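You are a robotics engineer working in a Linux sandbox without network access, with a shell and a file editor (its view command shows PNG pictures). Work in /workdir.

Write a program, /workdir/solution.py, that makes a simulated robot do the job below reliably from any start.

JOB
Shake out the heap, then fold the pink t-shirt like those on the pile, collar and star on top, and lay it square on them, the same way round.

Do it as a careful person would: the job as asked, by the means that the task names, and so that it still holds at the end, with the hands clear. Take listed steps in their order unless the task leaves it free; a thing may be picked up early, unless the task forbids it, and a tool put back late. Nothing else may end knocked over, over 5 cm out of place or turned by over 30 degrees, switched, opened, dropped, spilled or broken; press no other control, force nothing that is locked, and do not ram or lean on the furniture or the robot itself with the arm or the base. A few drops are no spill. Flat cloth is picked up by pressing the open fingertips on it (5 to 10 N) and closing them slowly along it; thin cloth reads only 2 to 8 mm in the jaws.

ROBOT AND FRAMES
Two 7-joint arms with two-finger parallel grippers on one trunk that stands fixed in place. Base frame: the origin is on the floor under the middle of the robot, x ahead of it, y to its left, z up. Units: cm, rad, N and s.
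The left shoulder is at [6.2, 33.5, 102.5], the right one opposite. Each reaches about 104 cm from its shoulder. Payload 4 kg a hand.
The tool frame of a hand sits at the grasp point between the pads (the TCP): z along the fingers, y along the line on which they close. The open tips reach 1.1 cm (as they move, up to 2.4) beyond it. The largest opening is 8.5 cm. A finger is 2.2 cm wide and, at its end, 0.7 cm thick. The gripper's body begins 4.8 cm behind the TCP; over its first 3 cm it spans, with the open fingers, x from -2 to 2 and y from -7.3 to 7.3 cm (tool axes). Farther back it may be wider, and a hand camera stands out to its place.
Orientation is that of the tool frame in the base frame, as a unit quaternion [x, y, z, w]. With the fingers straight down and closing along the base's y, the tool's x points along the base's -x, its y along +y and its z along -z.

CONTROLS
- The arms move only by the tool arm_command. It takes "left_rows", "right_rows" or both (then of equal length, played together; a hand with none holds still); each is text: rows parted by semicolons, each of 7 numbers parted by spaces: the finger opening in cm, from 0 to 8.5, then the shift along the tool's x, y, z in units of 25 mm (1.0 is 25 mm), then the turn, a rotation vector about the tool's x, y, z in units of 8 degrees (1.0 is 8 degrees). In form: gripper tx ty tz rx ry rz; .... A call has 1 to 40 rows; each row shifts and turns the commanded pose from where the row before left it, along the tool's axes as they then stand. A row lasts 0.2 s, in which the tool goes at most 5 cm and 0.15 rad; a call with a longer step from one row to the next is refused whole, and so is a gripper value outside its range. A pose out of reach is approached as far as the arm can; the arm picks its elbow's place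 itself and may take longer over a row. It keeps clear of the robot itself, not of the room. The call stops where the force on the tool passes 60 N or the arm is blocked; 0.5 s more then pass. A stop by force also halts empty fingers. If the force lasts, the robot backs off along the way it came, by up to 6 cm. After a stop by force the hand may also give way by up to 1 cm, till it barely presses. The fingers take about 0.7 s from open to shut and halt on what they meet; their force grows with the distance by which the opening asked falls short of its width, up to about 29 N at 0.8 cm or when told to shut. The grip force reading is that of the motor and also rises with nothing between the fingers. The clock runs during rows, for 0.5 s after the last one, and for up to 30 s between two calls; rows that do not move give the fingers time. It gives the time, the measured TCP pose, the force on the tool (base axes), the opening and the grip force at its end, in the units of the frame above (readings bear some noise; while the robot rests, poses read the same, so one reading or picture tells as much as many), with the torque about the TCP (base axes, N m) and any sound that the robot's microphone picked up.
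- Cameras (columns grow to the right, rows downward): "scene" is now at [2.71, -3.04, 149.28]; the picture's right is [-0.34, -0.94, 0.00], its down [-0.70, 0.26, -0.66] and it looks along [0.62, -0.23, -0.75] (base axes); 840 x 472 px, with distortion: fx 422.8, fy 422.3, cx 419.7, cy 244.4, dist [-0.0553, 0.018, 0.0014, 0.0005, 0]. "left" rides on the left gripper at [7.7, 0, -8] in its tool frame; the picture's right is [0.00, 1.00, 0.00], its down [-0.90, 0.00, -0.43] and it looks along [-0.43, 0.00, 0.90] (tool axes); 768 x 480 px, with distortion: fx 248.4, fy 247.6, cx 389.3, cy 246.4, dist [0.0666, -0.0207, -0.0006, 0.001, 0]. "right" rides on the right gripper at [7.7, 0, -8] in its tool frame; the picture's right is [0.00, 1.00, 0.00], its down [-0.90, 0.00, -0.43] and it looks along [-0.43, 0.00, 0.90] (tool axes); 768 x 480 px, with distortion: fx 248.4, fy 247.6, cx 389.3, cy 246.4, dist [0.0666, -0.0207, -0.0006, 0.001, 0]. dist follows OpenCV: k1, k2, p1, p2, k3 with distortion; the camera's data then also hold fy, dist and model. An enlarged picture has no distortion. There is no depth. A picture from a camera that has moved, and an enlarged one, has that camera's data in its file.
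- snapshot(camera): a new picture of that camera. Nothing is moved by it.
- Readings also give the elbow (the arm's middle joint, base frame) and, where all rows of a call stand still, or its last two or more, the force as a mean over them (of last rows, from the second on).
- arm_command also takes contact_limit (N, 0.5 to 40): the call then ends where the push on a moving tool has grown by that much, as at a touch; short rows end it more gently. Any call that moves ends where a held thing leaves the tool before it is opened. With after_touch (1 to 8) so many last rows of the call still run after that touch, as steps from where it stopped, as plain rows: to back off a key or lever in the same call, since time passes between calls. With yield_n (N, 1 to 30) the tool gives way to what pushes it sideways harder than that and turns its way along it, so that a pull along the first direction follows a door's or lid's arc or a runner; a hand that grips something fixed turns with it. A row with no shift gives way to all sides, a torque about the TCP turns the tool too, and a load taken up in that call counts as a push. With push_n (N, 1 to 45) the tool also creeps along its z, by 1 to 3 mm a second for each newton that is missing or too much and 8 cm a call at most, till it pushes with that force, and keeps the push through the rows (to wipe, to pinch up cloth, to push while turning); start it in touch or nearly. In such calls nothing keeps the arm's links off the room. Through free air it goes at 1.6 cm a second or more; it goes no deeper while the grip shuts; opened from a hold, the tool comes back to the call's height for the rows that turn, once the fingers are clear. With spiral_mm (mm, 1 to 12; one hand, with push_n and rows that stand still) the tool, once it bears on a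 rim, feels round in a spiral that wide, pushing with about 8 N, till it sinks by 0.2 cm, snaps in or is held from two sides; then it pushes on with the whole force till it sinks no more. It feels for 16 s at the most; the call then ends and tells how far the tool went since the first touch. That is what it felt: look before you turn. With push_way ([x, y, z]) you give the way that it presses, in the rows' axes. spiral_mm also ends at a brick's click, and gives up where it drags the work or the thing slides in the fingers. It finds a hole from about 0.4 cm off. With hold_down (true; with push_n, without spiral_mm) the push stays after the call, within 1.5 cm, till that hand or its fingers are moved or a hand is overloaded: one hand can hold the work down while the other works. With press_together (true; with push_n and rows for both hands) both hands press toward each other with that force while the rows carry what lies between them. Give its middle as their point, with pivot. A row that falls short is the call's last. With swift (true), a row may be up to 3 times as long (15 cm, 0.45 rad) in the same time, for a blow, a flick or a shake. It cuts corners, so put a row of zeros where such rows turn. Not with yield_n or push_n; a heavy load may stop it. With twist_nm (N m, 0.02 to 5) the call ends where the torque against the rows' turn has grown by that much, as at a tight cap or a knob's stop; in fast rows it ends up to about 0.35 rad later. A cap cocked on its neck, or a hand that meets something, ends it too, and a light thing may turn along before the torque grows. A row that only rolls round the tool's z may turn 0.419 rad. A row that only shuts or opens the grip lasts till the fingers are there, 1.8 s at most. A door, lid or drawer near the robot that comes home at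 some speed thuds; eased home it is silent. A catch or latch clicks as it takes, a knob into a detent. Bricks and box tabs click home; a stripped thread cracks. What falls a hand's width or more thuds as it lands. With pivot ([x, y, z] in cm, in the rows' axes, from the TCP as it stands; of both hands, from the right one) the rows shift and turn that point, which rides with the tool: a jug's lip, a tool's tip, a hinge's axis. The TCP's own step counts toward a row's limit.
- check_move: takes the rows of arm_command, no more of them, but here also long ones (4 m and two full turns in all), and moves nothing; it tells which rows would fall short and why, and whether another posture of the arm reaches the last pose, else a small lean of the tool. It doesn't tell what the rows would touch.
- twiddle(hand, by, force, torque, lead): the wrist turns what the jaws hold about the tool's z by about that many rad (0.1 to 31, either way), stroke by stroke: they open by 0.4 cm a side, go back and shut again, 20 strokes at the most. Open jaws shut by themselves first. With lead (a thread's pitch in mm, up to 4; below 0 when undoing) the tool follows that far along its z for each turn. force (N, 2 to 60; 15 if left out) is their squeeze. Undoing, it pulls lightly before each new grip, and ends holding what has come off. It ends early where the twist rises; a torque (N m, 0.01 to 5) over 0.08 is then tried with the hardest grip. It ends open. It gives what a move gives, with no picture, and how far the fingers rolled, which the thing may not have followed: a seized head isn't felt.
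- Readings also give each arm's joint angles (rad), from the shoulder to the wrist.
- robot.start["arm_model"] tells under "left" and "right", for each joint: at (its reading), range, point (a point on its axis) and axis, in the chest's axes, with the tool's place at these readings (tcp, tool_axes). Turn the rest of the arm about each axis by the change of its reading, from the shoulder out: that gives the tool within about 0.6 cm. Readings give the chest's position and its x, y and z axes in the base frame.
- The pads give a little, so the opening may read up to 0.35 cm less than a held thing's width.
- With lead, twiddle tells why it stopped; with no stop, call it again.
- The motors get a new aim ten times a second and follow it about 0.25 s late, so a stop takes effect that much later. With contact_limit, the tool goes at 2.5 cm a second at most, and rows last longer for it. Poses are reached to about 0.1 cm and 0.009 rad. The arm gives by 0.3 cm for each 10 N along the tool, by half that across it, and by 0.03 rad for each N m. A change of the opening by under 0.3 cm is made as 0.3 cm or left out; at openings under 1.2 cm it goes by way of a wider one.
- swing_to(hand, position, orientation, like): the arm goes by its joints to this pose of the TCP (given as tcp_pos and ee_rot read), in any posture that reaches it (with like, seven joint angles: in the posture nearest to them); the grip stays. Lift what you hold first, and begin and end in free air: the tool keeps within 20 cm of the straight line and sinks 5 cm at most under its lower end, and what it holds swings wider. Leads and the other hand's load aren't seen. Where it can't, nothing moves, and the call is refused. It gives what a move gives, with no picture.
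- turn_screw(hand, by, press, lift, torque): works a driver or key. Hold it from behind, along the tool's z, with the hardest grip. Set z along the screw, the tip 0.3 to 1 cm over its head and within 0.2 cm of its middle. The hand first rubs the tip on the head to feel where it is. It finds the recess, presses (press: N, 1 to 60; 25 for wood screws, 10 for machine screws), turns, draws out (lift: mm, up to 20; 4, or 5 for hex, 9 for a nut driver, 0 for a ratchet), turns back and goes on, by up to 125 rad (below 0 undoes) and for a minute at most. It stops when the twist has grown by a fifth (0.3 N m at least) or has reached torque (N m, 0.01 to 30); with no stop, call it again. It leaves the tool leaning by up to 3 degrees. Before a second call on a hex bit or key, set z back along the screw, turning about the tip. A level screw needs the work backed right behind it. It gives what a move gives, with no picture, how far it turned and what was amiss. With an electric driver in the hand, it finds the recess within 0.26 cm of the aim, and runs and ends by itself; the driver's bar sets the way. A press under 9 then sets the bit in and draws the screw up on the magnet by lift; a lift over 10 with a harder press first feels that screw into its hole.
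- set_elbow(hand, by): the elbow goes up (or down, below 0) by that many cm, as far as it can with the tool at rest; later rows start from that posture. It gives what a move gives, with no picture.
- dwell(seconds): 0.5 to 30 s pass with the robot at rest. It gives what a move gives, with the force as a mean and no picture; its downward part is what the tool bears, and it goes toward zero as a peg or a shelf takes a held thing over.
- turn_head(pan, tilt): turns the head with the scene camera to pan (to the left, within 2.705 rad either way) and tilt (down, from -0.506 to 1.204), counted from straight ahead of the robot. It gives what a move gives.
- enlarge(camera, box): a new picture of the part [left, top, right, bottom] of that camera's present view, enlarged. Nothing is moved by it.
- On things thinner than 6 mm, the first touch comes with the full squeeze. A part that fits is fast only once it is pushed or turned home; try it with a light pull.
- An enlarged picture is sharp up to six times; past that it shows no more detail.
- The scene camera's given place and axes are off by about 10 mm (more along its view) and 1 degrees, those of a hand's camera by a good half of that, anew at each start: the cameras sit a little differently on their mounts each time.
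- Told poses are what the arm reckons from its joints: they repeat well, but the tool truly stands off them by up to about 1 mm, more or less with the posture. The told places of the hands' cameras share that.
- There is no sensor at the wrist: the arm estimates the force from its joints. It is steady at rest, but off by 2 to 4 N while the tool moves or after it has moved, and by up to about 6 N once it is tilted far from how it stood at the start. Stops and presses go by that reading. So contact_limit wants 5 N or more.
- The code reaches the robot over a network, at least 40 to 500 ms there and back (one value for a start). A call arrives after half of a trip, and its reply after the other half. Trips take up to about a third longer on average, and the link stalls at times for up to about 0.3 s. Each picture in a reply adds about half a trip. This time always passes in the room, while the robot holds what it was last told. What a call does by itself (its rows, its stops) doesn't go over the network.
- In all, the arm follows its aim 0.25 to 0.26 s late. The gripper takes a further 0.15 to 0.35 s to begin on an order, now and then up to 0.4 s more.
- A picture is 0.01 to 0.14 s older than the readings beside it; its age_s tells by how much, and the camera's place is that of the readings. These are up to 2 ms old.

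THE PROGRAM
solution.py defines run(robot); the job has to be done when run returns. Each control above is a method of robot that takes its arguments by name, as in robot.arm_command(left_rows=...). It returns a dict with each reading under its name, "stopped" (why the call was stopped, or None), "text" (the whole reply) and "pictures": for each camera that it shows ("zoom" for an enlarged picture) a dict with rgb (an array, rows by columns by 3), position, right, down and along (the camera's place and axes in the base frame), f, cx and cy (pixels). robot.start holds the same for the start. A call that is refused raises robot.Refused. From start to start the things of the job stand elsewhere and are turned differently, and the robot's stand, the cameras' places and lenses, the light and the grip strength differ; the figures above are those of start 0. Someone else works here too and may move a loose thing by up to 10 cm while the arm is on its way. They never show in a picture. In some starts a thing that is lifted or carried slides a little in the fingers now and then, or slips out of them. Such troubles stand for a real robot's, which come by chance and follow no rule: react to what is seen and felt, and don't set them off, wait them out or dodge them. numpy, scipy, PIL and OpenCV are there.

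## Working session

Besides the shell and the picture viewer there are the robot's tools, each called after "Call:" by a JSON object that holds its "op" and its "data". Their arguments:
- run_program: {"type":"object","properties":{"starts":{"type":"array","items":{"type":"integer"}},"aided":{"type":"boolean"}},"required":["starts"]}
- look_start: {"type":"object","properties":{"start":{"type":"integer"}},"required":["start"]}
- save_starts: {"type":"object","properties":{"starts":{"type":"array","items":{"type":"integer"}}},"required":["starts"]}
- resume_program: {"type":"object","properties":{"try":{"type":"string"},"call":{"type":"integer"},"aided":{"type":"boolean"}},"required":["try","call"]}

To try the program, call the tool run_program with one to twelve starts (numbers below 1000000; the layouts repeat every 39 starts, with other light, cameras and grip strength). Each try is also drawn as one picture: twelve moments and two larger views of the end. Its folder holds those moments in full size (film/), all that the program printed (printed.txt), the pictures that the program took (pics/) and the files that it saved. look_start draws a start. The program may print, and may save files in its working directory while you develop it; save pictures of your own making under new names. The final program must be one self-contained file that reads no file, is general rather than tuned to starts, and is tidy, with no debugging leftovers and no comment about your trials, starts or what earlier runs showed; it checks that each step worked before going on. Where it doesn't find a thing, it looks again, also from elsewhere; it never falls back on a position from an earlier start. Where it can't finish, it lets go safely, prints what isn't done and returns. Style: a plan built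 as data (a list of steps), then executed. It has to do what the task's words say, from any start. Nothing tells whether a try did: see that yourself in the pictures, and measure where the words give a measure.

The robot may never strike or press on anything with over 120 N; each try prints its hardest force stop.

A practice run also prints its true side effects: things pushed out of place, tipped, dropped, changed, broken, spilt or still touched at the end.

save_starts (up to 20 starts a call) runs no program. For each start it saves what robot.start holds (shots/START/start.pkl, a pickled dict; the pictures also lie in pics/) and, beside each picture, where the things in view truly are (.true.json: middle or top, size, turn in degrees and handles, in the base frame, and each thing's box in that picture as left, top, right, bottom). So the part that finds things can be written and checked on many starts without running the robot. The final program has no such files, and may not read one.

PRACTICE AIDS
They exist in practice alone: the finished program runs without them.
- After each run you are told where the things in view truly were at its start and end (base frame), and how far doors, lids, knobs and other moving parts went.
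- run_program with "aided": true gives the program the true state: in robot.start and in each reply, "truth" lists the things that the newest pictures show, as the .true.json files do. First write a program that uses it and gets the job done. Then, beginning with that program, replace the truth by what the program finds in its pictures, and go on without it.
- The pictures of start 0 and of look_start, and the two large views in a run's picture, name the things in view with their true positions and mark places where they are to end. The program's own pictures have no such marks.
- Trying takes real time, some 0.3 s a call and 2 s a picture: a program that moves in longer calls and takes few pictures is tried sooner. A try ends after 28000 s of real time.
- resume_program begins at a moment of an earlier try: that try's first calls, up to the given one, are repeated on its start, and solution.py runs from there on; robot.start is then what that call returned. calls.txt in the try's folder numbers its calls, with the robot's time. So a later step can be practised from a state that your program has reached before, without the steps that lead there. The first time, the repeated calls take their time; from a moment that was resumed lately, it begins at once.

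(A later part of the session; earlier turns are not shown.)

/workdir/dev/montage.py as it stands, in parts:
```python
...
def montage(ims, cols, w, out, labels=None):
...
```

```bash
cd /workdir; sed -n 284,298p src/c_job.py; cat runs/007_start14/log.txt | cut -c1-330; cat dev/montage.py; cat dev/data2.py
```

```text
    def lay_sideways(self, span, length, by_hem):
        """Lays the shirt down a quarter turned, with the hem to the left, so that the hands can change sides."""
        left_end = min(self.pile_edge - 7, 8.0)
        start, end = (-20.0, left_end) if by_hem else (left_end, -20.0)

        def at(y, height, turned=1.0):
            line = way(90 + 90 * turned) * span / 2
            centre = np.array([HANG_X + turned * (FRONT + 5 + span / 2 - HANG_X), y])
            lean = np.interp(height, (10, 40), (0, 25))
            return Leg({"left": carrying("left", centre + line, TABLE + height, -15 + 45 * turned, lean, np.interp(y, (-26, 8), (-35, -15)) * turned),
                        "right": carrying("right", centre - line, TABLE + height, 15 + 25 * turned, 25)}, 8.0)

        way_on = np.sign(end - start)
        legs = [at((self.middle + start) / 2, length + 4, 0.5), at(start, length + 2)]
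#1 t=121.3 n=0 real=1 
  T 2 left [[92.3, 10.1, 79.1], [91.8, -17.4, 78.8], [58.0, -18.9, 80.0], [57.0, 14.6, 78.4]] [49.6, -2.9, 77.1] 0.9 80.0 {'corners': [[91.8, -17.8, 77.7], [92.3, 10.1, 79.1], [57.5, 18.0, 78.0], [55.1, -22.4, 77.5]]}
  P 2 snapshot left
  T 3 right [[92.3, 10.1, 79.1], [91.8, -17.4, 78.8], [58.0, -18.9, 80.0], [57.0, 14.6, 78.4]] [49.6, -2.9, 77.1] 0.9 80.0 {'corners': [[91.8, -17.8, 77.7], [92.3, 10.1, 79.1], [57.5, 18.0, 78.0], [55.1, -22.4, 77.5]]}
  P 3 snapshot right
#4 t=124.0 n=0 real=2 
SWING right [-0.164, 0.365, -0.082, 1.267, 0.028, 1.508, 0.867] [52.08, -37.97, 109.02]
#5 t=127.7 n=0 real=3 
SWING left [0.26, 0.401, -0.024, 1.211, 0.014, 1.531, 0.501] [52.01, 19.99, 108.96]
  T 6 left [[92.3, 10.1, 79.1], [91.8, -17.4, 78.8], [58.0, -18.9, 80.0], [57.0, 14.6, 78.4]] [49.6, -2.9, 77.1] 0.9 80.0 {'corners': [[91.8, -17.8, 77.7], [92.3, 10.1, 79.1], [57.5, 18.0, 78.0], [55.1, -22.4, 77.5]]}
  P 6 snapshot left
  T 7 right [[92.3, 10.1, 79.1], [91.8, -17.4, 78.8], [58.0, -18.9, 80.0], [57.0, 14.6, 78.4]] [49.6, -2.9, 77.1] 0.9 80.0 {'corners': [[91.8, -17.8, 77.7], [92.3, 10.1, 79.1], [57.5, 18.0, 78.0], [55.1, -22.4, 77.5]]}
  P 7 snapshot right
#8 t=131.1 n=4 real=2  l:[55.72, 17.95, 109.32] g8.49 F[1.1, 0.4, -0.6] q[1.229, -0.168] r:[55.53, -14.09, 109.25] g8.49 F[0.2, -1.0, -1.0] q[1.269, -0.159]
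  T 9 left [[92.3, 10.1, 79.1], [91.8, -17.4, 78.8], [58.0, -18.9, 80.0], [57.0, 14.6, 78.4]] [49.6, -2.9, 77.1] 0.9 80.0 {'corners': [[91.8, -17.8, 77.7], [92.3, 10.1, 79.1], [57.5, 18.0, 78.0], [55.1, -22.4, 77.5]]}
  P 9 snapshot left
  T 10 right [[92.3, 10.1, 79.1], [91.8, -17.4, 78.8], [58.0, -18.9, 80.0], [57.0, 14.6, 78.4]] [49.6, -2.9, 77.1] 0.9 80.0 {'corners': [[91.8, -17.8, 77.7], [92.3, 10.1, 79.1], [57.5, 18.0, 78.0], [55.1, -22.4, 77.5]]}
  P 10 snapshot right
#11 t=133.2 n=3 real=1  l:[55.78, 33.94, 109.26] g8.49 F[-0.1, -0.9, -1.7] q[1.204, -0.098] r:[57.43, 1.71, 109.32] g8.49 F[-0.9, -2.4, 0.8] q[1.082, 0.368]
  T 12 left [[92.3, 10.1, 79.1], [91.8, -17.4, 78.8], [58.0, -18.9, 80.0], [57.0, 14.6, 78.4]] [49.6, -2.9, 77.1] 0.9 80.0 {'corners': [[91.8, -17.8, 77.7], [92.3, 10.1, 79.1], [57.5, 18.0, 78.0], [55.1, -22.4, 77.5]]}
  P 12 snapshot left
  T 13 right [[92.3, 10.1, 79.1], [91.8, -17.4, 78.8], [58.0, -18.9, 80.0], [57.0, 14.6, 78.4]] [49.6, -2.9, 77.1] 0.9 80.0 {'corners': [[91.8, -17.8, 77.7], [92.3, 10.1, 79.1], [57.5, 18.0, 78.0], [55.1, -22.4, 77.5]]}
  P 13 snapshot right
#14 t=136.3 n=5 real=2  l:[57.58, -1.93, 109.49] g8.49 F[0.7, -0.8, -1.2] q[1.089, -0.264] r:[51.58, -36.13, 109.39] g8.49 F[0.0, -2.5, -1.8] q[1.126, 0.738]
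  T 15 left [[92.3, 10.1, 79.1], [91.8, -17.4, 78.8], [58.0, -18.9, 80.0], [57.0, 14.6, 78.4]] [49.6, -2.9, 77.1] 0.9 80.0 {'corners': [[91.8, -17.8, 77.7], [92.3, 10.1, 79.1], [57.5, 18.0, 78.0], [55.1, -22.4, 77.5]]}
  P 15 snapshot left
  T 16 right [[92.3, 10.1, 79.1], [91.8, -17.4, 78.8], [58.0, -18.9, 80.0], [57.0, 14.6, 78.4]] [49.6, -2.9, 77.1] 0.9 80.0 {'corners': [[91.8, -17.8, 77.7], [92.3, 10.1, 79.1], [57.5, 18.0, 78.0], [55.1, -22.4, 77.5]]}
  P 16 snapshot right
mount [-0.4, 0.2, 0.05, 0.1, 0.04, -1.35] 2300 2126
mount [-0.49, 0.1, -0.57, 0.46, -0.85, -0.55] 946 807
pile [66.73, 32.02] 3.65 22.1 18.6 80.49 star [-2.43, 0.03] 42.62
#17 t=139.4 n=1 real=2  l:[57.6, -3.83, 116.46] g8.49 F[1.9, 0.5, -0.5] q[1.34, -0.288] r:[49.58, -45.14, 111.41] g8.49 F[1.6, 0.1, -0.9] q[1.272, 1.019]
  T 18 left [[92.3, 10.1, 79.1], [91.8, -17.4, 78.8], [58.0, -18.9, 80.0], [57.0, 14.6, 78.4]] [49.6, -2.9, 77.1] 0.9 80.0 {'corners': [[91.8, -17.8, 77.7], [92.3, 10.1, 79.1], [57.5, 18.0, 78.0], [55.1, -22.4, 77.5]]}
  P 18 snapshot left
  T 19 scene [[92.3, 10.1, 79.1], [91.8, -17.4, 78.8], [58.0, -18.9, 80.0], [57.0, 14.6, 78.4]] [49.6, -2.9, 77.1] 0.9 80.0 {'corners': [[91.8, -17.8, 77.7], [92.3, 10.1, 79.1], [57.5, 18.0, 78.0], [55.1, -22.4, 77.5]]}
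  P 19 snapshot scene
SURVEY 1366.5 [48.5, -23.0] [93.0, 18.0]
FLAT? 0.58 [91.38, -4.34] -3.75 top 1.8 sleeves -20.94 20.11 covered 2.61 star False
FRAME [48.22, -2.87] -1.95 43.18
STEP turn the hem's corners in 139.4
PINCH {'left': ([90.8, 8.6], [0.55, -0.07, -0.83], -5), 'right': ([89.5, -16.4], [0.44, 0.03, -0.9], 2)}
#20 t=144.9 n=15 real=15  l:[89.46, 8.61, 79.76] g0.23 F[1.5, 1.8, 2.3] q[0.682, -0.112] r:[88.33, -16.42, 79.8] g0.28 F[1.9, -3.8, 2.2] q[0.951, 0.065]
  T 21 left [[92.2, 8.3, 79.0], [91.5, -15.8, 78.8], [58.0, -18.9, 80.0], [57.3, 14.6, 78.4]] [49.7, -2.9, 77.1] 0.88 80.0 {'corners': [[91.6, -16.8, 78.2], [92.0, 9.0, 78.4], [57.7, 18.1, 77.9], [55.1, -22.4, 77.5]]}
  P 21 snapshot left
  T 22 right [[92.2, 8.3, 79.0], [91.5, -15.8, 78.8], [58.0, -18.9, 80.0], [57.3, 14.6, 78.4]] [49.7, -2.9, 77.1] 0.88 80.0 {'corners': [[91.6, -16.8, 78.2], [92.0, 9.0, 78.4], [57.7, 18.1, 77.9], [55.1, -22.4, 77.5]]}
  P 22 snapshot right
  T 23 scene [[92.2, 8.3, 79.0], [91.5, -15.8, 78.8], [58.0, -18.9, 80.0], [57.3, 14.6, 78.4]] [49.7, -2.9, 77.1] 0.88 80.0 {'corners': [[91.6, -16.8, 78.2], [92.0, 9.0, 78.4], [57.7, 18.1, 77.9], [55.1, -22.4, 77.5]]}
  P 23 enlarge scene
#24 t=156.2 n=38 real=44  l:[57.74, -3.74, 116.43] g8.51 F[0.4, 0.2, -0.6] q[1.335, -0.293] r:[49.67, -45.1, 111.39] g8.51 F[0.8, -1.2, 0.3] q[1.271, 1.012]
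  T 25 left [[91.8, -1.7, 79.8], [91.9, -8.0, 79.8], [59.9, -18.3, 80.0], [59.9, 14.0, 78.4]] [50.8, -2.8, 77.3] 0.72 80.3 {'corners': [[90.6, -12.5, 77.9], [93.4, 4.3, 77.9], [60.9, 17.3, 77.9], [49.4, -8.3, 77.2]]}
  P 25 snapshot left
  T 26 scene [[91.8, -1.7, 79.8], [91.9, -8.0, 79.8], [59.9, -18.3, 80.0], [59.9, 14.0, 78.4]] [50.8, -2.8, 77.3] 0.72 80.3 {'corners': [[90.6, -12.5, 77.9], [93.4, 4.3, 77.9], [60.9, 17.3, 77.9], [49.4, -8.3, 77.2]]}
  P 26 snapshot scene
SURVEY 1102.81 [49.5, -22.5] [93.75, 17.25]
  T 27 scene [[91.8, -1.7, 79.8], [91.9, -8.0, 79.8], [59.9, -18.3, 80.0], [59.9, 14.0, 78.4]] [50.8, -2.8, 77.3] 0.72 80.3 {'corners': [[90.6, -12.5, 77.9], [93.4, 4.3, 77.9], [60.9, 17.3, 77.9], [49.4, -8.3, 77.2]]}
  P 27 enlarge scene
EDGES 1 [11.3, 16.9, 20.6, 18.8, 16.9, 13.8, 12.3, 11.1, 9.9, 9.5, 9.4] 44.0
EDGES -1 [11.2, 17.4, 19.2, 18.3, 16.2, 13.8, 12.7, 11.6, 9.9, 9.3, 8.7] 44.0
STEP fold the sleeves and sides in 156.2
PINCH {'right': ([60.4, -20.1], [0.0, 0.02, -1.0], -2)}
#28 t=161.8 n=14 real=21  l:[49.72, 35.19, 111.36] g8.51 F[1.7, 0.4, -0.3] q[1.154, 0.634] r:[60.37, -20.25, 79.84] g0.28 F[-0.1, -4.2, 8.3] q[1.019, 0.229]
  T 29 right [[91.8, -1.7, 79.8], [91.9, -8.0, 79.8], [60.2, -18.5, 77.6], [59.9, 13.9, 78.4]] [51.0, -3.0, 77.2] 0.72 80.3 {'corners': [[90.6, -12.5, 77.9], [93.4, 4.3, 77.9], [60.8, 17.3, 77.9], [49.6, -8.4, 77.2]]}
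  P 29 snapshot right
  T 30 scene [[91.8, -1.7, 79.8], [91.9, -8.0, 79.8], [60.2, -18.5, 77.6], [59.9, 13.9, 78.4]] [51.0, -3.0, 77.2] 0.72 80.3 {'corners': [[90.6, -12.5, 77.9], [93.4, 4.3, 77.9], [60.8, 17.3, 77.9], [49.6, -8.4, 77.2]]}
  P 30 enlarge scene
#31 t=164.5 n=6 real=14  r:[60.66, -5.53, 80.43] g0.28 F[-0.7, -3.3, 1.5] q[1.168, -0.077]
  T 32 right [[91.8, -1.7, 79.8], [91.8, -7.8, 79.7], [59.8, -5.8, 77.2], [59.9, 14.0, 78.4]] [50.7, -2.7, 77.2] 0.63 80.3 {'corners': [[90.6, -12.5, 77.9], [93.4, 4.3, 77.9], [60.8, 17.3, 77.9], [51.5, -11.7, 77.5]]}
  P 32 snapshot right
FLAP right 2.2 1.55
#33 t=166.1 n=3 real=25  r:[60.76, -2.39, 80.38] g0.28 F[0.1, -2.0, 3.4] q[1.203, -0.148]
  T 34 right [[91.7, -2.0, 79.7], [91.4, -8.0, 79.6], [59.9, -2.7, 77.2], [59.9, 14.0, 78.4]] [51.5, -2.0, 77.2] 0.59 80.3 {'corners': [[90.0, -12.8, 78.1], [93.4, 4.2, 78.0], [60.8, 17.3, 77.9], [51.0, -8.2, 77.6]]}
  P 34 snapshot right
FLAP right -0.9 -0.35
  T 35 scene [[91.7, -2.0, 79.7], [91.4, -8.0, 79.6], [59.9, -2.7, 77.2], [59.9, 14.0, 78.4]] [51.5, -2.0, 77.2] 0.59 80.3 {'corners': [[90.0, -12.8, 78.1], [93.4, 4.2, 78.0], [60.8, 17.3, 77.9], [51.0, -8.2, 77.6]]}
  P 35 enlarge scene
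PINCH {'left': ([61.7, 14.6], [-0.0, -0.02, -1.0], -2)}
#36 t=172.7 n=24 real=92  l:[61.84, 14.6, 79.76] g0.37 F[1.9, 4.4, 7.1] q[1.026, 0.08] r:[49.66, -45.13, 111.38] g8.51 F[-0.5, -0.2, -0.1] q[1.283, 1.028]
  T 37 left [[91.4, -2.2, 79.7], [90.9, -8.4, 79.6], [59.7, -0.9, 78.1], [59.8, 14.5, 77.5]] [52.3, -1.4, 77.1] 0.56 80.8 {'corners': [[89.1, -13.0, 78.1], [93.5, 3.9, 77.8], [59.4, 15.3, 77.6], [50.5, -5.1, 77.6]]}
  P 37 snapshot left
  T 38 scene [[91.4, -2.2, 79.7], [90.9, -8.4, 79.6], [59.7, -0.9, 78.1], [59.8, 14.5, 77.5]] [52.3, -1.4, 77.1] 0.56 80.8 {'corners': [[89.1, -13.0, 78.1], [93.5, 3.9, 77.8], [59.4, 15.3, 77.6], [50.5, -5.1, 77.6]]}
  P 38 enlarge scene
#39 t=175.3 n=6 real=51  l:[61.07, -2.31, 81.11] g0.37 F[0.4, -0.1, 2.6] q[1.229, -0.264]
  T 40 left [[91.2, -2.2, 79.7], [90.9, -8.4, 79.6], [59.6, -1.0, 77.3], [59.0, -2.4, 78.9]] [52.3, -1.4, 77.2] 0.47 80.2 {'corners': [[89.1, -13.0, 78.1], [93.5, 3.8, 77.8], [52.8, 6.6, 77.9], [50.4, -5.3, 77.6]]}
  P 40 snapshot left
FLAP left 1.1 1.45
#41 t=176.8 n=2 real=23  l:[61.0, -5.24, 81.2] g0.37 F[0.4, -0.6, 0.0] q[1.279, -0.328]
  T 42 left [[91.2, -2.2, 79.7], [91.0, -8.7, 79.8], [59.3, -2.9, 77.4], [58.9, -5.3, 78.9]] [51.5, -2.3, 77.2] 0.48 80.6 {'corners': [[50.5, -7.8, 77.5], [91.1, -11.5, 78.0], [93.5, 3.9, 77.8], [51.5, 4.5, 77.4]]}
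  P 42 snapshot left
FLAP left -1.8 -0.05
  T 43 scene [[91.2, -2.2, 79.7], [91.0, -8.7, 79.8], [59.3, -2.9, 77.4], [58.9, -5.3, 78.9]] [51.5, -2.3, 77.2] 0.48 80.6 {'corners': [[50.5, -7.8, 77.5], [91.1, -11.5, 78.0], [93.5, 3.9, 77.8], [51.5, 4.5, 77.4]]}
  P 43 enlarge scene
#44 t=181.3 n=12 real=50  l:[57.6, -3.87, 116.48] g8.49 F[1.0, -0.5, 0.4] q[1.347, -0.232] r:[49.67, -45.2, 111.34] g8.51 F[-0.1, -0.6, -1.1] q[1.285, 1.031]
  T 45 left [[91.2, -2.2, 79.6], [91.0, -8.7, 79.8], [59.3, -2.7, 77.6], [59.3, -5.0, 80.0]] [51.5, -2.3, 77.2] 0.48 80.5 {'corners': [[89.2, -13.0, 78.0], [93.5, 3.9, 77.8], [51.9, 5.0, 78.1], [50.5, -7.8, 77.6]]}
  P 45 snapshot left
  T 46 scene [[91.2, -2.2, 79.6], [91.0, -8.7, 79.8], [59.3, -2.7, 77.6], [59.3, -5.0, 80.0]] [51.5, -2.3, 77.2] 0.48 80.5 {'corners': [[89.2, -13.0, 78.0], [93.5, 3.9, 77.8], [51.9, 5.0, 78.1], [50.5, -7.8, 77.6]]}
  P 46 snapshot scene
SURVEY 743.38 [49.0, -13.5] [93.5, 6.0]
  T 47 scene [[91.2, -2.2, 79.6], [91.0, -8.7, 79.8], [59.3, -2.7, 77.6], [59.3, -5.0, 80.0]] [51.5, -2.3, 77.2] 0.48 80.5 {'corners': [[89.2, -13.0, 78.0], [93.5, 3.9, 77.8], [51.9, 5.0, 78.1], [50.5, -7.8, 77.6]]}
  P 47 enlarge scene
EDGES 1 [8.7, 9.1, 9.5, 9.6, 9.7, 9.6, 9.7, 9.8, 10.2, 10.0, 9.4] 43.4
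EDGES -1 [5.9, 6.8, 7.4, 8.0, 8.7, 9.2, 9.7, 9.6, 9.7, 9.1, 8.9] 43.4
STEP fold the hem to the collar 181.3
PINCH {'left': ([89.0, 2.7], [0.53, -0.18, -0.83], -16), 'right': ([88.6, -10.7], [0.45, 0.12, -0.88], 13)}
#48 t=186.4 n=15 real=44  l:[87.95, 3.07, 79.88] g0.21 F[2.1, 3.6, 4.7] q[0.691, 0.154] r:[87.42, -11.04, 80.0] g0.48 F[1.6, -5.2, 4.9] q[0.881, 0.281]
  T 49 left [[91.0, -2.6, 79.4], [90.0, -8.6, 80.2], [59.4, -2.8, 77.6], [59.3, -5.0, 80.1]] [51.5, -2.3, 77.2] 0.47 80.5 {'corners': [[91.1, -10.3, 77.4], [92.1, 3.8, 78.2], [51.9, 5.0, 78.1], [50.5, -7.8, 77.6]]}
  P 49 snapshot left
  T 50 right [[91.0, -2.6, 79.4], [90.0, -8.6, 80.2], [59.4, -2.8, 77.6], [59.3, -5.0, 80.1]] [51.5, -2.3, 77.2] 0.47 80.5 {'corners': [[91.1, -10.3, 77.4], [92.1, 3.8, 78.2], [51.9, 5.0, 78.1], [50.5, -7.8, 77.6]]}
  P 50 snapshot right
  T 51 scene [[91.0, -2.6, 79.4], [90.0, -8.6, 80.2], [59.4, -2.8, 77.6], [59.3, -5.0, 80.1]] [51.5, -2.3, 77.2] 0.47 80.5 {'corners': [[91.1, -10.3, 77.4], [92.1, 3.8, 78.2], [51.9, 5.0, 78.1], [50.5, -7.8, 77.6]]}
  P 51 enlarge scene
#52 t=189.6 n=4 real=49  l:[87.73, 3.11, 82.7] g0.21 F[0.4, -0.7, -1.9] q[0.785, 0.063] r:[87.15, -11.63, 82.55] g0.48 F[-0.5, -1.4, 1.4] q[0.892, 0.239]
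#53 t=191.0 n=2 real=22  l:[87.86, 4.99, 82.67] g0.21 F[0.7, -1.5, 0.0] q[0.827, 0.075] r:[87.05, -13.48, 82.57] g0.48 F[-0.4, 0.0, 0.0] q[0.894, 0.291]
TAUT 13.46 17.18
  T 54 scene [[91.5, -1.2, 80.2], [90.2, -9.1, 81.6], [59.4, -2.8, 77.6], [59.3, -5.0, 80.1]] [51.5, -2.3, 77.2] 0.48 82.0 {'corners': [[90.6, -12.8, 80.9], [92.0, 4.6, 80.3], [51.9, 5.0, 78.1], [50.5, -7.8, 77.6]]}
  P 54 enlarge scene
#55 t=194.4 n=12 real=42  l:[71.34, 6.15, 93.44] g0.21 F[1.4, 0.1, -0.6] q[0.939, 1.782] r:[70.4, -13.44, 93.29] g0.44 F[1.2, 0.4, -0.8] q[1.093, 2.054]
  T 56 scene [[72.8, -0.3, 92.4], [68.1, -9.4, 93.0], [59.4, -2.8, 77.6], [59.4, -5.0, 80.1]] [51.5, -2.3, 77.2] 0.29 93.4 {'corners': [[50.5, -7.8, 77.6], [73.4, -14.0, 80.8], [74.4, 6.3, 81.1], [51.4, 4.5, 77.4]]}
  P 56 enlarge scene
#57 t=197.8 n=12 real=36  l:[53.65, 6.51, 81.2] g0.21 F[0.8, -0.2, -1.1] q[0.546, 2.735] r:[52.78, -12.82, 81.07] g0.44 F[1.3, -0.2, 0.9] q[0.532, 3.005]
  T 58 scene [[54.9, 1.5, 78.6], [50.7, -12.6, 77.2], [59.4, -2.8, 77.5], [58.9, -4.9, 79.4]] [51.4, -2.3, 77.2] 0.27 82.7 {'corners': [[68.4, -13.6, 80.4], [69.6, 6.0, 80.4], [51.9, 5.5, 77.2], [50.8, -13.2, 78.1]]}
  P 58 enlarge scene
  T 59 left [[54.9, 1.5, 78.6], [50.7, -12.6, 77.2], [59.4, -2.8, 77.5], [58.9, -4.9, 79.4]] [51.4, -2.3, 77.2] 0.27 82.8 {'corners': [[68.4, -13.6, 80.4], [69.6, 6.0, 80.4], [51.9, 5.5, 77.2], [50.8, -13.2, 78.1]]}
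  P 59 snapshot left
  T 60 right [[54.9, 1.5, 78.6], [50.7, -12.6, 77.2], [59.4, -2.8, 77.5], [58.9, -4.9, 79.4]] [51.4, -2.3, 77.2] 0.27 82.7 {'corners': [[68.4, -13.6, 80.4], [69.6, 6.0, 80.4], [51.9, 5.5, 77.2], [50.8, -13.2, 78.1]]}
  P 60 snapshot right
#61 t=205.4 n=17 real=29  l:[57.53, -3.82, 116.44] g8.51 F[0.0, -0.1, -0.5] q[1.372, -0.138] r:[49.66, -45.18, 111.34] g8.49 F[0.4, -0.1, -1.1] q[1.232, 0.899]
  T 62 left [[55.0, 1.5, 78.6], [50.8, -12.7, 77.2], [59.4, -2.8, 77.5], [59.1, -4.9, 79.6]] [51.4, -2.3, 77.2] 0.28 82.5 {'corners': [[50.9, -13.6, 78.0], [68.7, -13.5, 80.3], [70.0, 6.1, 79.9], [51.8, 5.5, 77.4]]}
  P 62 snapshot left
  T 63 scene [[55.0, 1.5, 78.6], [50.8, -12.7, 77.2], [59.4, -2.8, 77.5], [59.1, -4.9, 79.6]] [51.4, -2.3, 77.2] 0.28 82.5 {'corners': [[50.9, -13.6, 78.0], [68.7, -13.5, 80.3], [70.0, 6.1, 79.9], [51.8, 5.5, 77.4]]}
  P 63 snapshot scene
SURVEY 441.31 [49.0, -14.5] [71.75, 8.5]
  T 64 scene [[55.0, 1.5, 78.6], [50.8, -12.7, 77.2], [59.4, -2.8, 77.5], [59.1, -4.9, 79.6]] [51.4, -2.3, 77.2] 0.28 82.5 {'corners': [[50.9, -13.6, 78.0], [68.7, -13.5, 80.3], [70.0, 6.1, 79.9], [51.8, 5.5, 77.4]]}
  P 64 enlarge scene
EDGES 1 [9.5, 11.1, 12.0, 11.6, 10.7] 23.0
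EDGES -1 [10.5, 10.9, 11.2, 11.0, 11.2] 23.0
BUNDLE [60.72, -3.16] -2.92 20.7 22.3
STEP lay it on the pile 205.4
#65 t=208.7 n=4 real=5  l:[63.53, 31.9, 107.65] g8.51 F[1.6, -0.1, -0.1] q[1.318, 0.337] r:[49.63, -45.24, 111.33] g8.49 F[0.2, -0.6, -0.7] q[1.232, 0.902]
  T 66 left [[55.0, 1.5, 78.6], [50.8, -12.7, 77.2], [59.4, -2.8, 77.5], [59.1, -4.9, 79.6]] [51.4, -2.3, 77.2] 0.28 82.5 {'corners': [[50.9, -13.6, 78.0], [68.7, -13.5, 80.3], [70.0, 6.1, 79.9], [51.8, 5.5, 77.4]]}
  P 66 snapshot left
pile [66.86, 32.05] 3.64 21.9 18.6 80.49 star [-2.78, 0.14] 42.88
PINCH {'left': ([69.4, 2.7], [-0.01, -0.37, -0.93], 88), 'right': ([67.9, -9.3], [0.02, 0.54, -0.84], -92)}
#67 t=214.1 n=16 real=35  l:[69.51, 3.24, 80.38] g0.07 F[2.9, 0.8, 3.9] q[1.363, -1.361] r:[67.8, -10.64, 80.43] g0.55 F[4.2, -1.4, 9.2] q[1.115, -1.162]
  T 68 left [[55.1, 1.9, 78.8], [51.1, -13.1, 77.2], [59.4, -2.8, 77.5], [59.1, -4.9, 79.6]] [51.4, -2.2, 77.2] 0.28 82.3 {'corners': [[51.2, -14.1, 77.9], [68.7, -13.1, 79.3], [70.2, 6.2, 77.7], [52.0, 5.7, 77.3]]}
  P 68 snapshot left
  T 69 right [[55.1, 1.9, 78.8], [51.1, -13.1, 77.2], [59.4, -2.8, 77.5], [59.1, -4.9, 79.6]] [51.4, -2.2, 77.2] 0.28 82.3 {'corners': [[51.2, -14.1, 77.9], [68.7, -13.1, 79.3], [70.2, 6.2, 77.7], [52.0, 5.7, 77.3]]}
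  P 69 snapshot right
TROUBLE lay it on the pile a hand has no cloth in it
  T 70 scene [[55.1, 1.9, 78.8], [51.1, -13.1, 77.2], [59.4, -2.8, 77.5], [59.1, -4.9, 79.6]] [51.4, -2.2, 77.2] 0.28 82.3 {'corners': [[51.2, -14.1, 77.9], [68.7, -13.1, 79.3], [70.2, 6.2, 77.7], [52.0, 5.7, 77.3]]}
  P 70 enlarge scene
import sys, cv2, numpy as np
def montage(ims, cols, w, out, labels=None):
    t=[]
    for i,im in enumerate(ims):
        if isinstance(im,str): im=cv2.imread(im)
        h=int(im.shape[0]*w/im.shape[1]); im=cv2.resize(im,(w,h),interpolation=cv2.INTER_AREA)
        if labels: cv2.putText(im,str(labels[i]),(4,16),0,0.55,(0,0,0),3); cv2.putText(im,str(labels[i]),(4,16),0,0.55,(0,255,255),1)
        t.append(im)
    H=max(i.shape[0] for i in t)
    t=[np.pad(i,((0,H-i.shape[0]),(0,0),(0,0))) for i in t]
    while len(t)%cols: t.append(np.zeros_like(t[0]))
    cv2.imwrite(out,np.vstack([np.hstack(t[i:i+cols]) for i in range(0,len(t),cols)]))
if __name__=='__main__':
    out,cols,w=sys.argv[1],int(sys.argv[2]),int(sys.argv[3])
    fs=sys.argv[4:]
    montage(fs,cols,w,out,[f[-26:-4] for f in fs])
import re,glob,os,json,sys,numpy as np,cv2
sys.path.insert(0,'/workdir/dev'); sys.path.insert(0,'/workdir')
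from geo import load,topview,project
from montage import montage
from cal import fixed
def entries(run):
    pics=sorted(f for f in glob.glob(run+'/pics/*.png') if not os.path.basename(f).startswith('000'))
    out=[];i=0;T=None;before=[];err=np.zeros(6);step=''
    for ln in open(run+'/log.txt'):
        ln=ln.rstrip()
        m=re.match(r'  T (\d+) (\w+) (\[\[.*?\]\]) (\[.*?\]) (\S+) (\S+)',ln)
        if m: T=dict(C=np.array(json.loads(m[3])),N=np.array(json.loads(m[4])),open=float(m[5]),top=float(m[6])); continue
        m=re.match(r'  P (\d+) (\w+) (\w+)',ln)
        if m:
            out.append(dict(call=int(m[1]),kind=m[2],cam=m[3],file=pics[i],after=[],before=before,err=err,step=step,**(T or {}))); i+=1; T=None; before=out[-1]['after']
        else:
            if ln.startswith('mount'): err=np.array(json.loads(ln[6:ln.index(']')+1]))
            if ln.startswith('STEP'): step=ln[5:]
            if out: out[-1]['after'].append(ln)
    return out
def surveys(run):
    E=entries(run); out=[]
    for i,e in enumerate(E):
        if any(a.startswith('SURVEY') for a in e['after']):
            s=E[i-1] if e['cam']=='scene' else e; s['log']=e['after']; out.append(s)
    return out
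def pic(e): 
    p=load(e['file']); return fixed(p,e['err']) if e['cam']=='left' and e['kind']=='snapshot' else p
def marked(e,z=77.5,s=5,box=(42,98,-42,22)):
    im=topview(pic(e),z,*box,s=s,grid=False); c=lambda q:(int((box[3]-q[1])*s),int((box[1]-q[0])*s))
    if 'C' in e:
        for k,q in enumerate(list(e['C'])+[e['N']]): cv2.circle(im,c(q),3,[(255,0,0),(255,0,0),(0,255,0),(0,255,0),(0,255,255)][k],-1 if q[2]>77.45 else 1)
    for a in e.get('log',[]):
        if a.startswith('PINCH'):
            for v in eval(a[6:]).values(): cv2.drawMarker(im,c(v[0]),(0,0,0),1,9,2)
    return im
def label(e): return f"{e['call']} "+' '.join(a.split()[0] for a in e.get('log',[]) if a.split()[0] in('HEM','TOP','PAIR','SINGLE','TROUBLE'))
def story(runs,out,cols=8,w=230,pick=lambda e:True):
    ims=[];lab=[]
    for run in runs:
        S=[e for e in surveys(run) if pick(e)]
        for e in S: ims.append(marked(e)); lab.append(run.split('start')[-1]+':'+label(e))
        while len(ims)%cols: ims.append(np.zeros_like(ims[0])); lab.append('')
    montage(ims,cols,w,out,lab)
```

View /workdir/runs/007_start14/film.png

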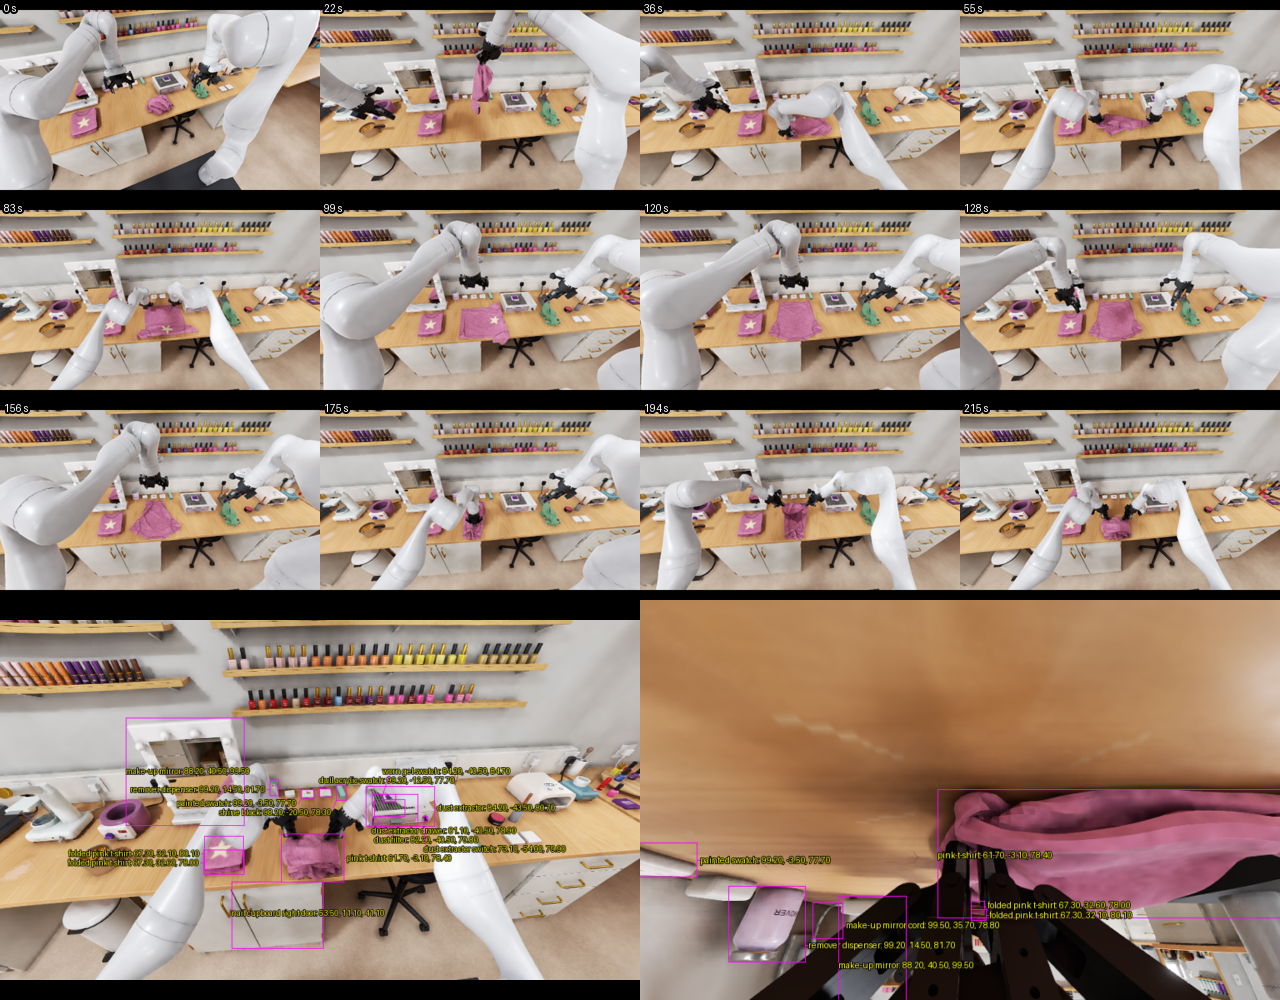

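```bash
cd /workdir; python dev/montage.py view/a.png 4 480 $(ls runs/007_start14/pics/*zoom.png); python - <<'E'
import sys
sys.path.insert(0,'/workdir/dev')
from montage import montage
P='/workdir/runs/007_start14/pics/'
import glob
fs=[P+n+'.png' for n in ('093_left','101_left','123_left','142_left','146_left','148_left')]
montage(fs,3,640,'/workdir/view/b.png',[f[-12:] for f in fs])
E
```

```text
(no output)
```

View /workdir/view/a.png

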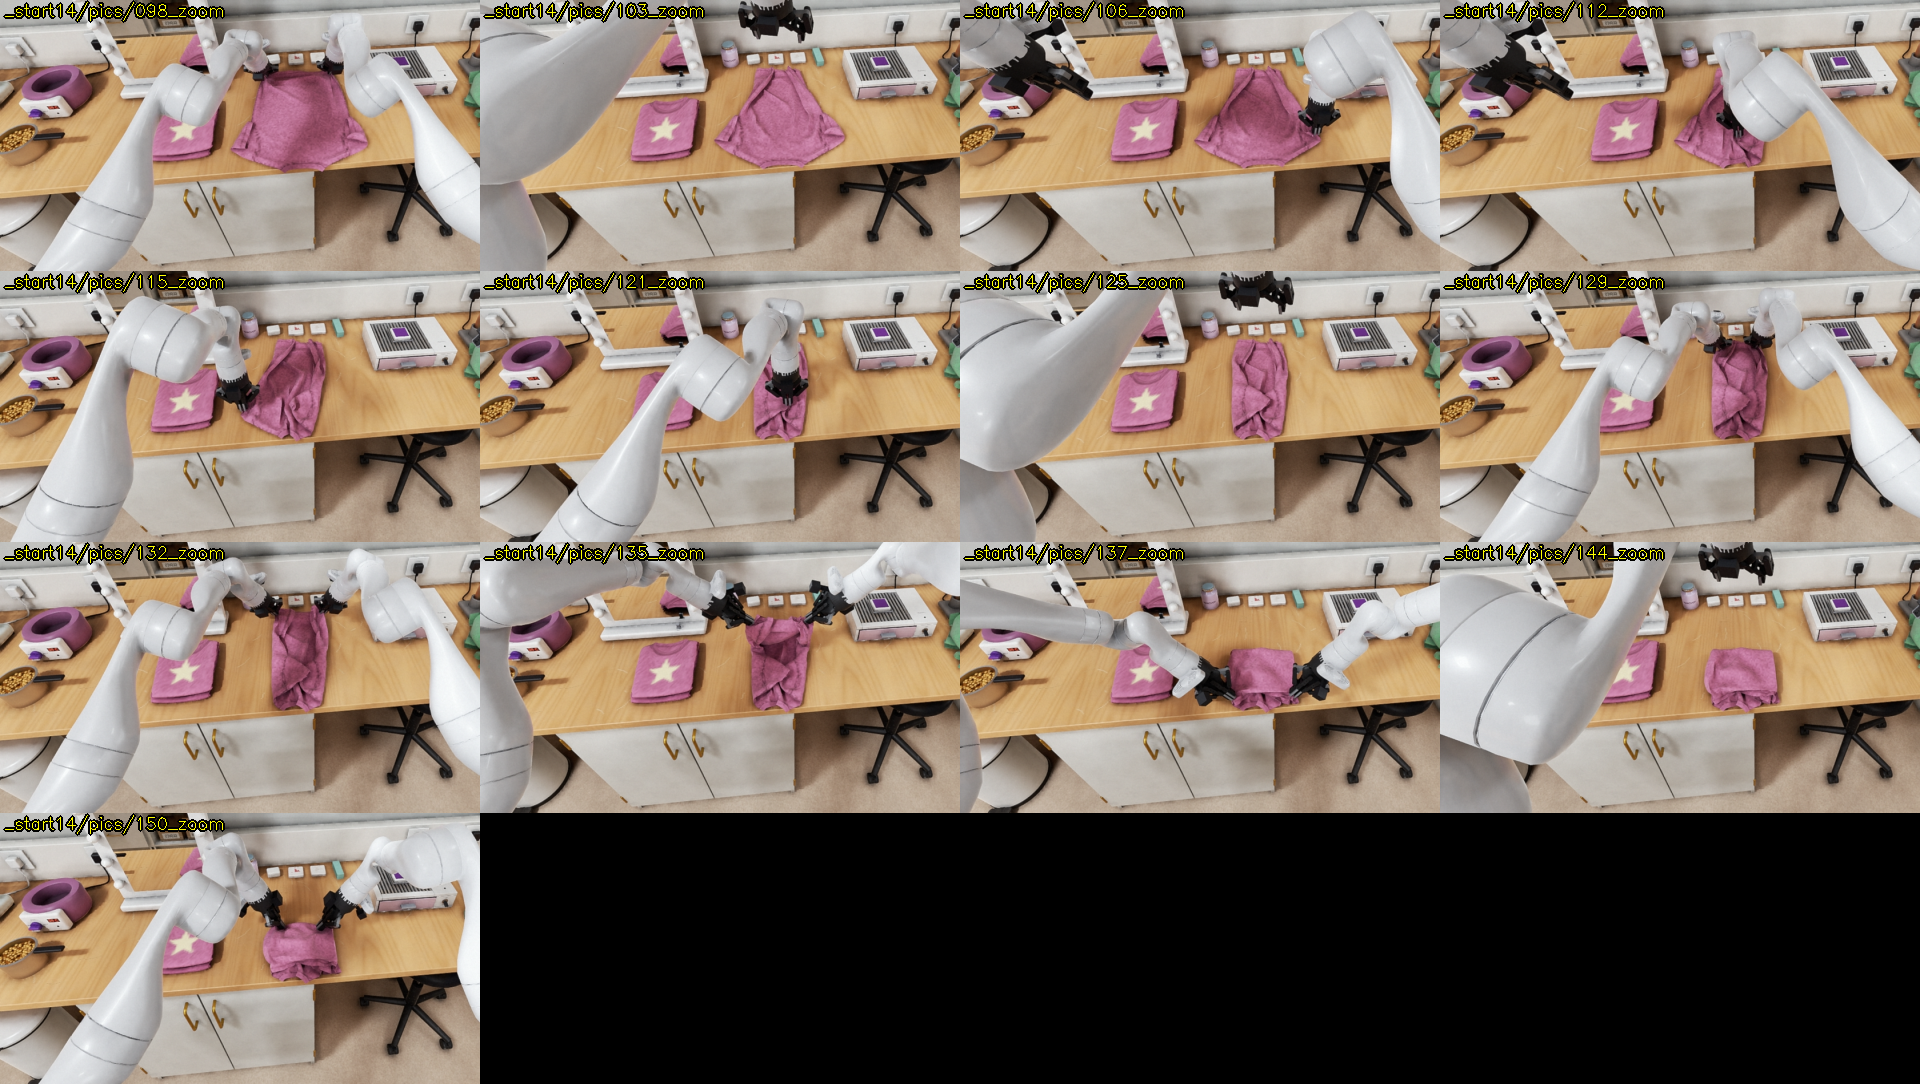

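View /workdir/view/b.png

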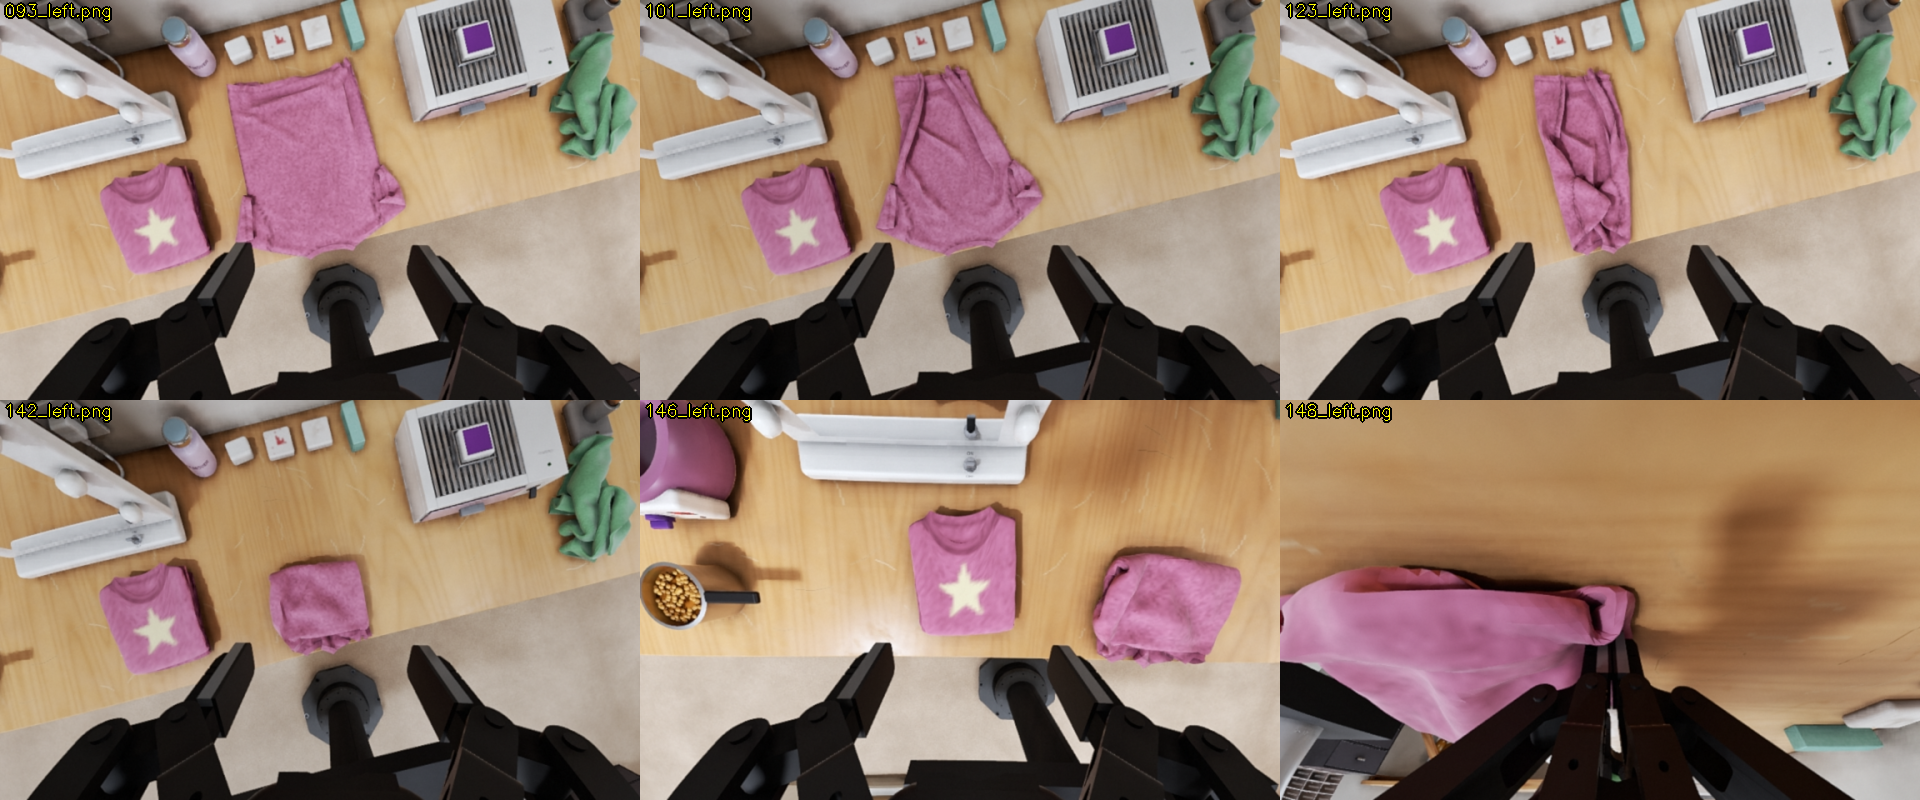

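```bash
cd /workdir; python - <<'E'
import sys,cv2,numpy as np
sys.path.insert(0,'/workdir/dev')
from montage import montage
P='/workdir/runs/007_start14/pics/'
ims=[]
for n in ('103','115','125','132','135','137','144','150'):
    im=cv2.imread(P+n+'_zoom.png'); h,w=im.shape[:2]; print(h,w)
    ims.append(im[int(h*.12):int(h*.72),int(w*.28):int(w*.8)])
montage(ims,4,480,'/workdir/view/a.png')
ims=[]
for n in ('093','101','123','142'):
    im=cv2.imread(P+n+'_left.png'); ims.append(cv2.resize(im[60:320,230:510],None,fx=2,fy=2,interpolation=cv2.INTER_CUBIC))
montage(ims,4,480,'/workdir/view/c.png')
a=cv2.imread('/workdir/view/a.png');c=cv2.imread('/workdir/view/c.png');cv2.imwrite('/workdir/view/a.png',np.vstack([a,c]))
fs=[P+n+'.png' for n in ('096_left','097_right','105_right','108_right','111_right','114_left','118_left','120_left','127_left','128_right','138_left','139_right')]
montage(fs,4,480,'/workdir/view/b.png',[f[-12:] for f in fs])
E
```

```text
475 840
475 840
475 840
475 840
475 840
475 840
475 840
475 840
```

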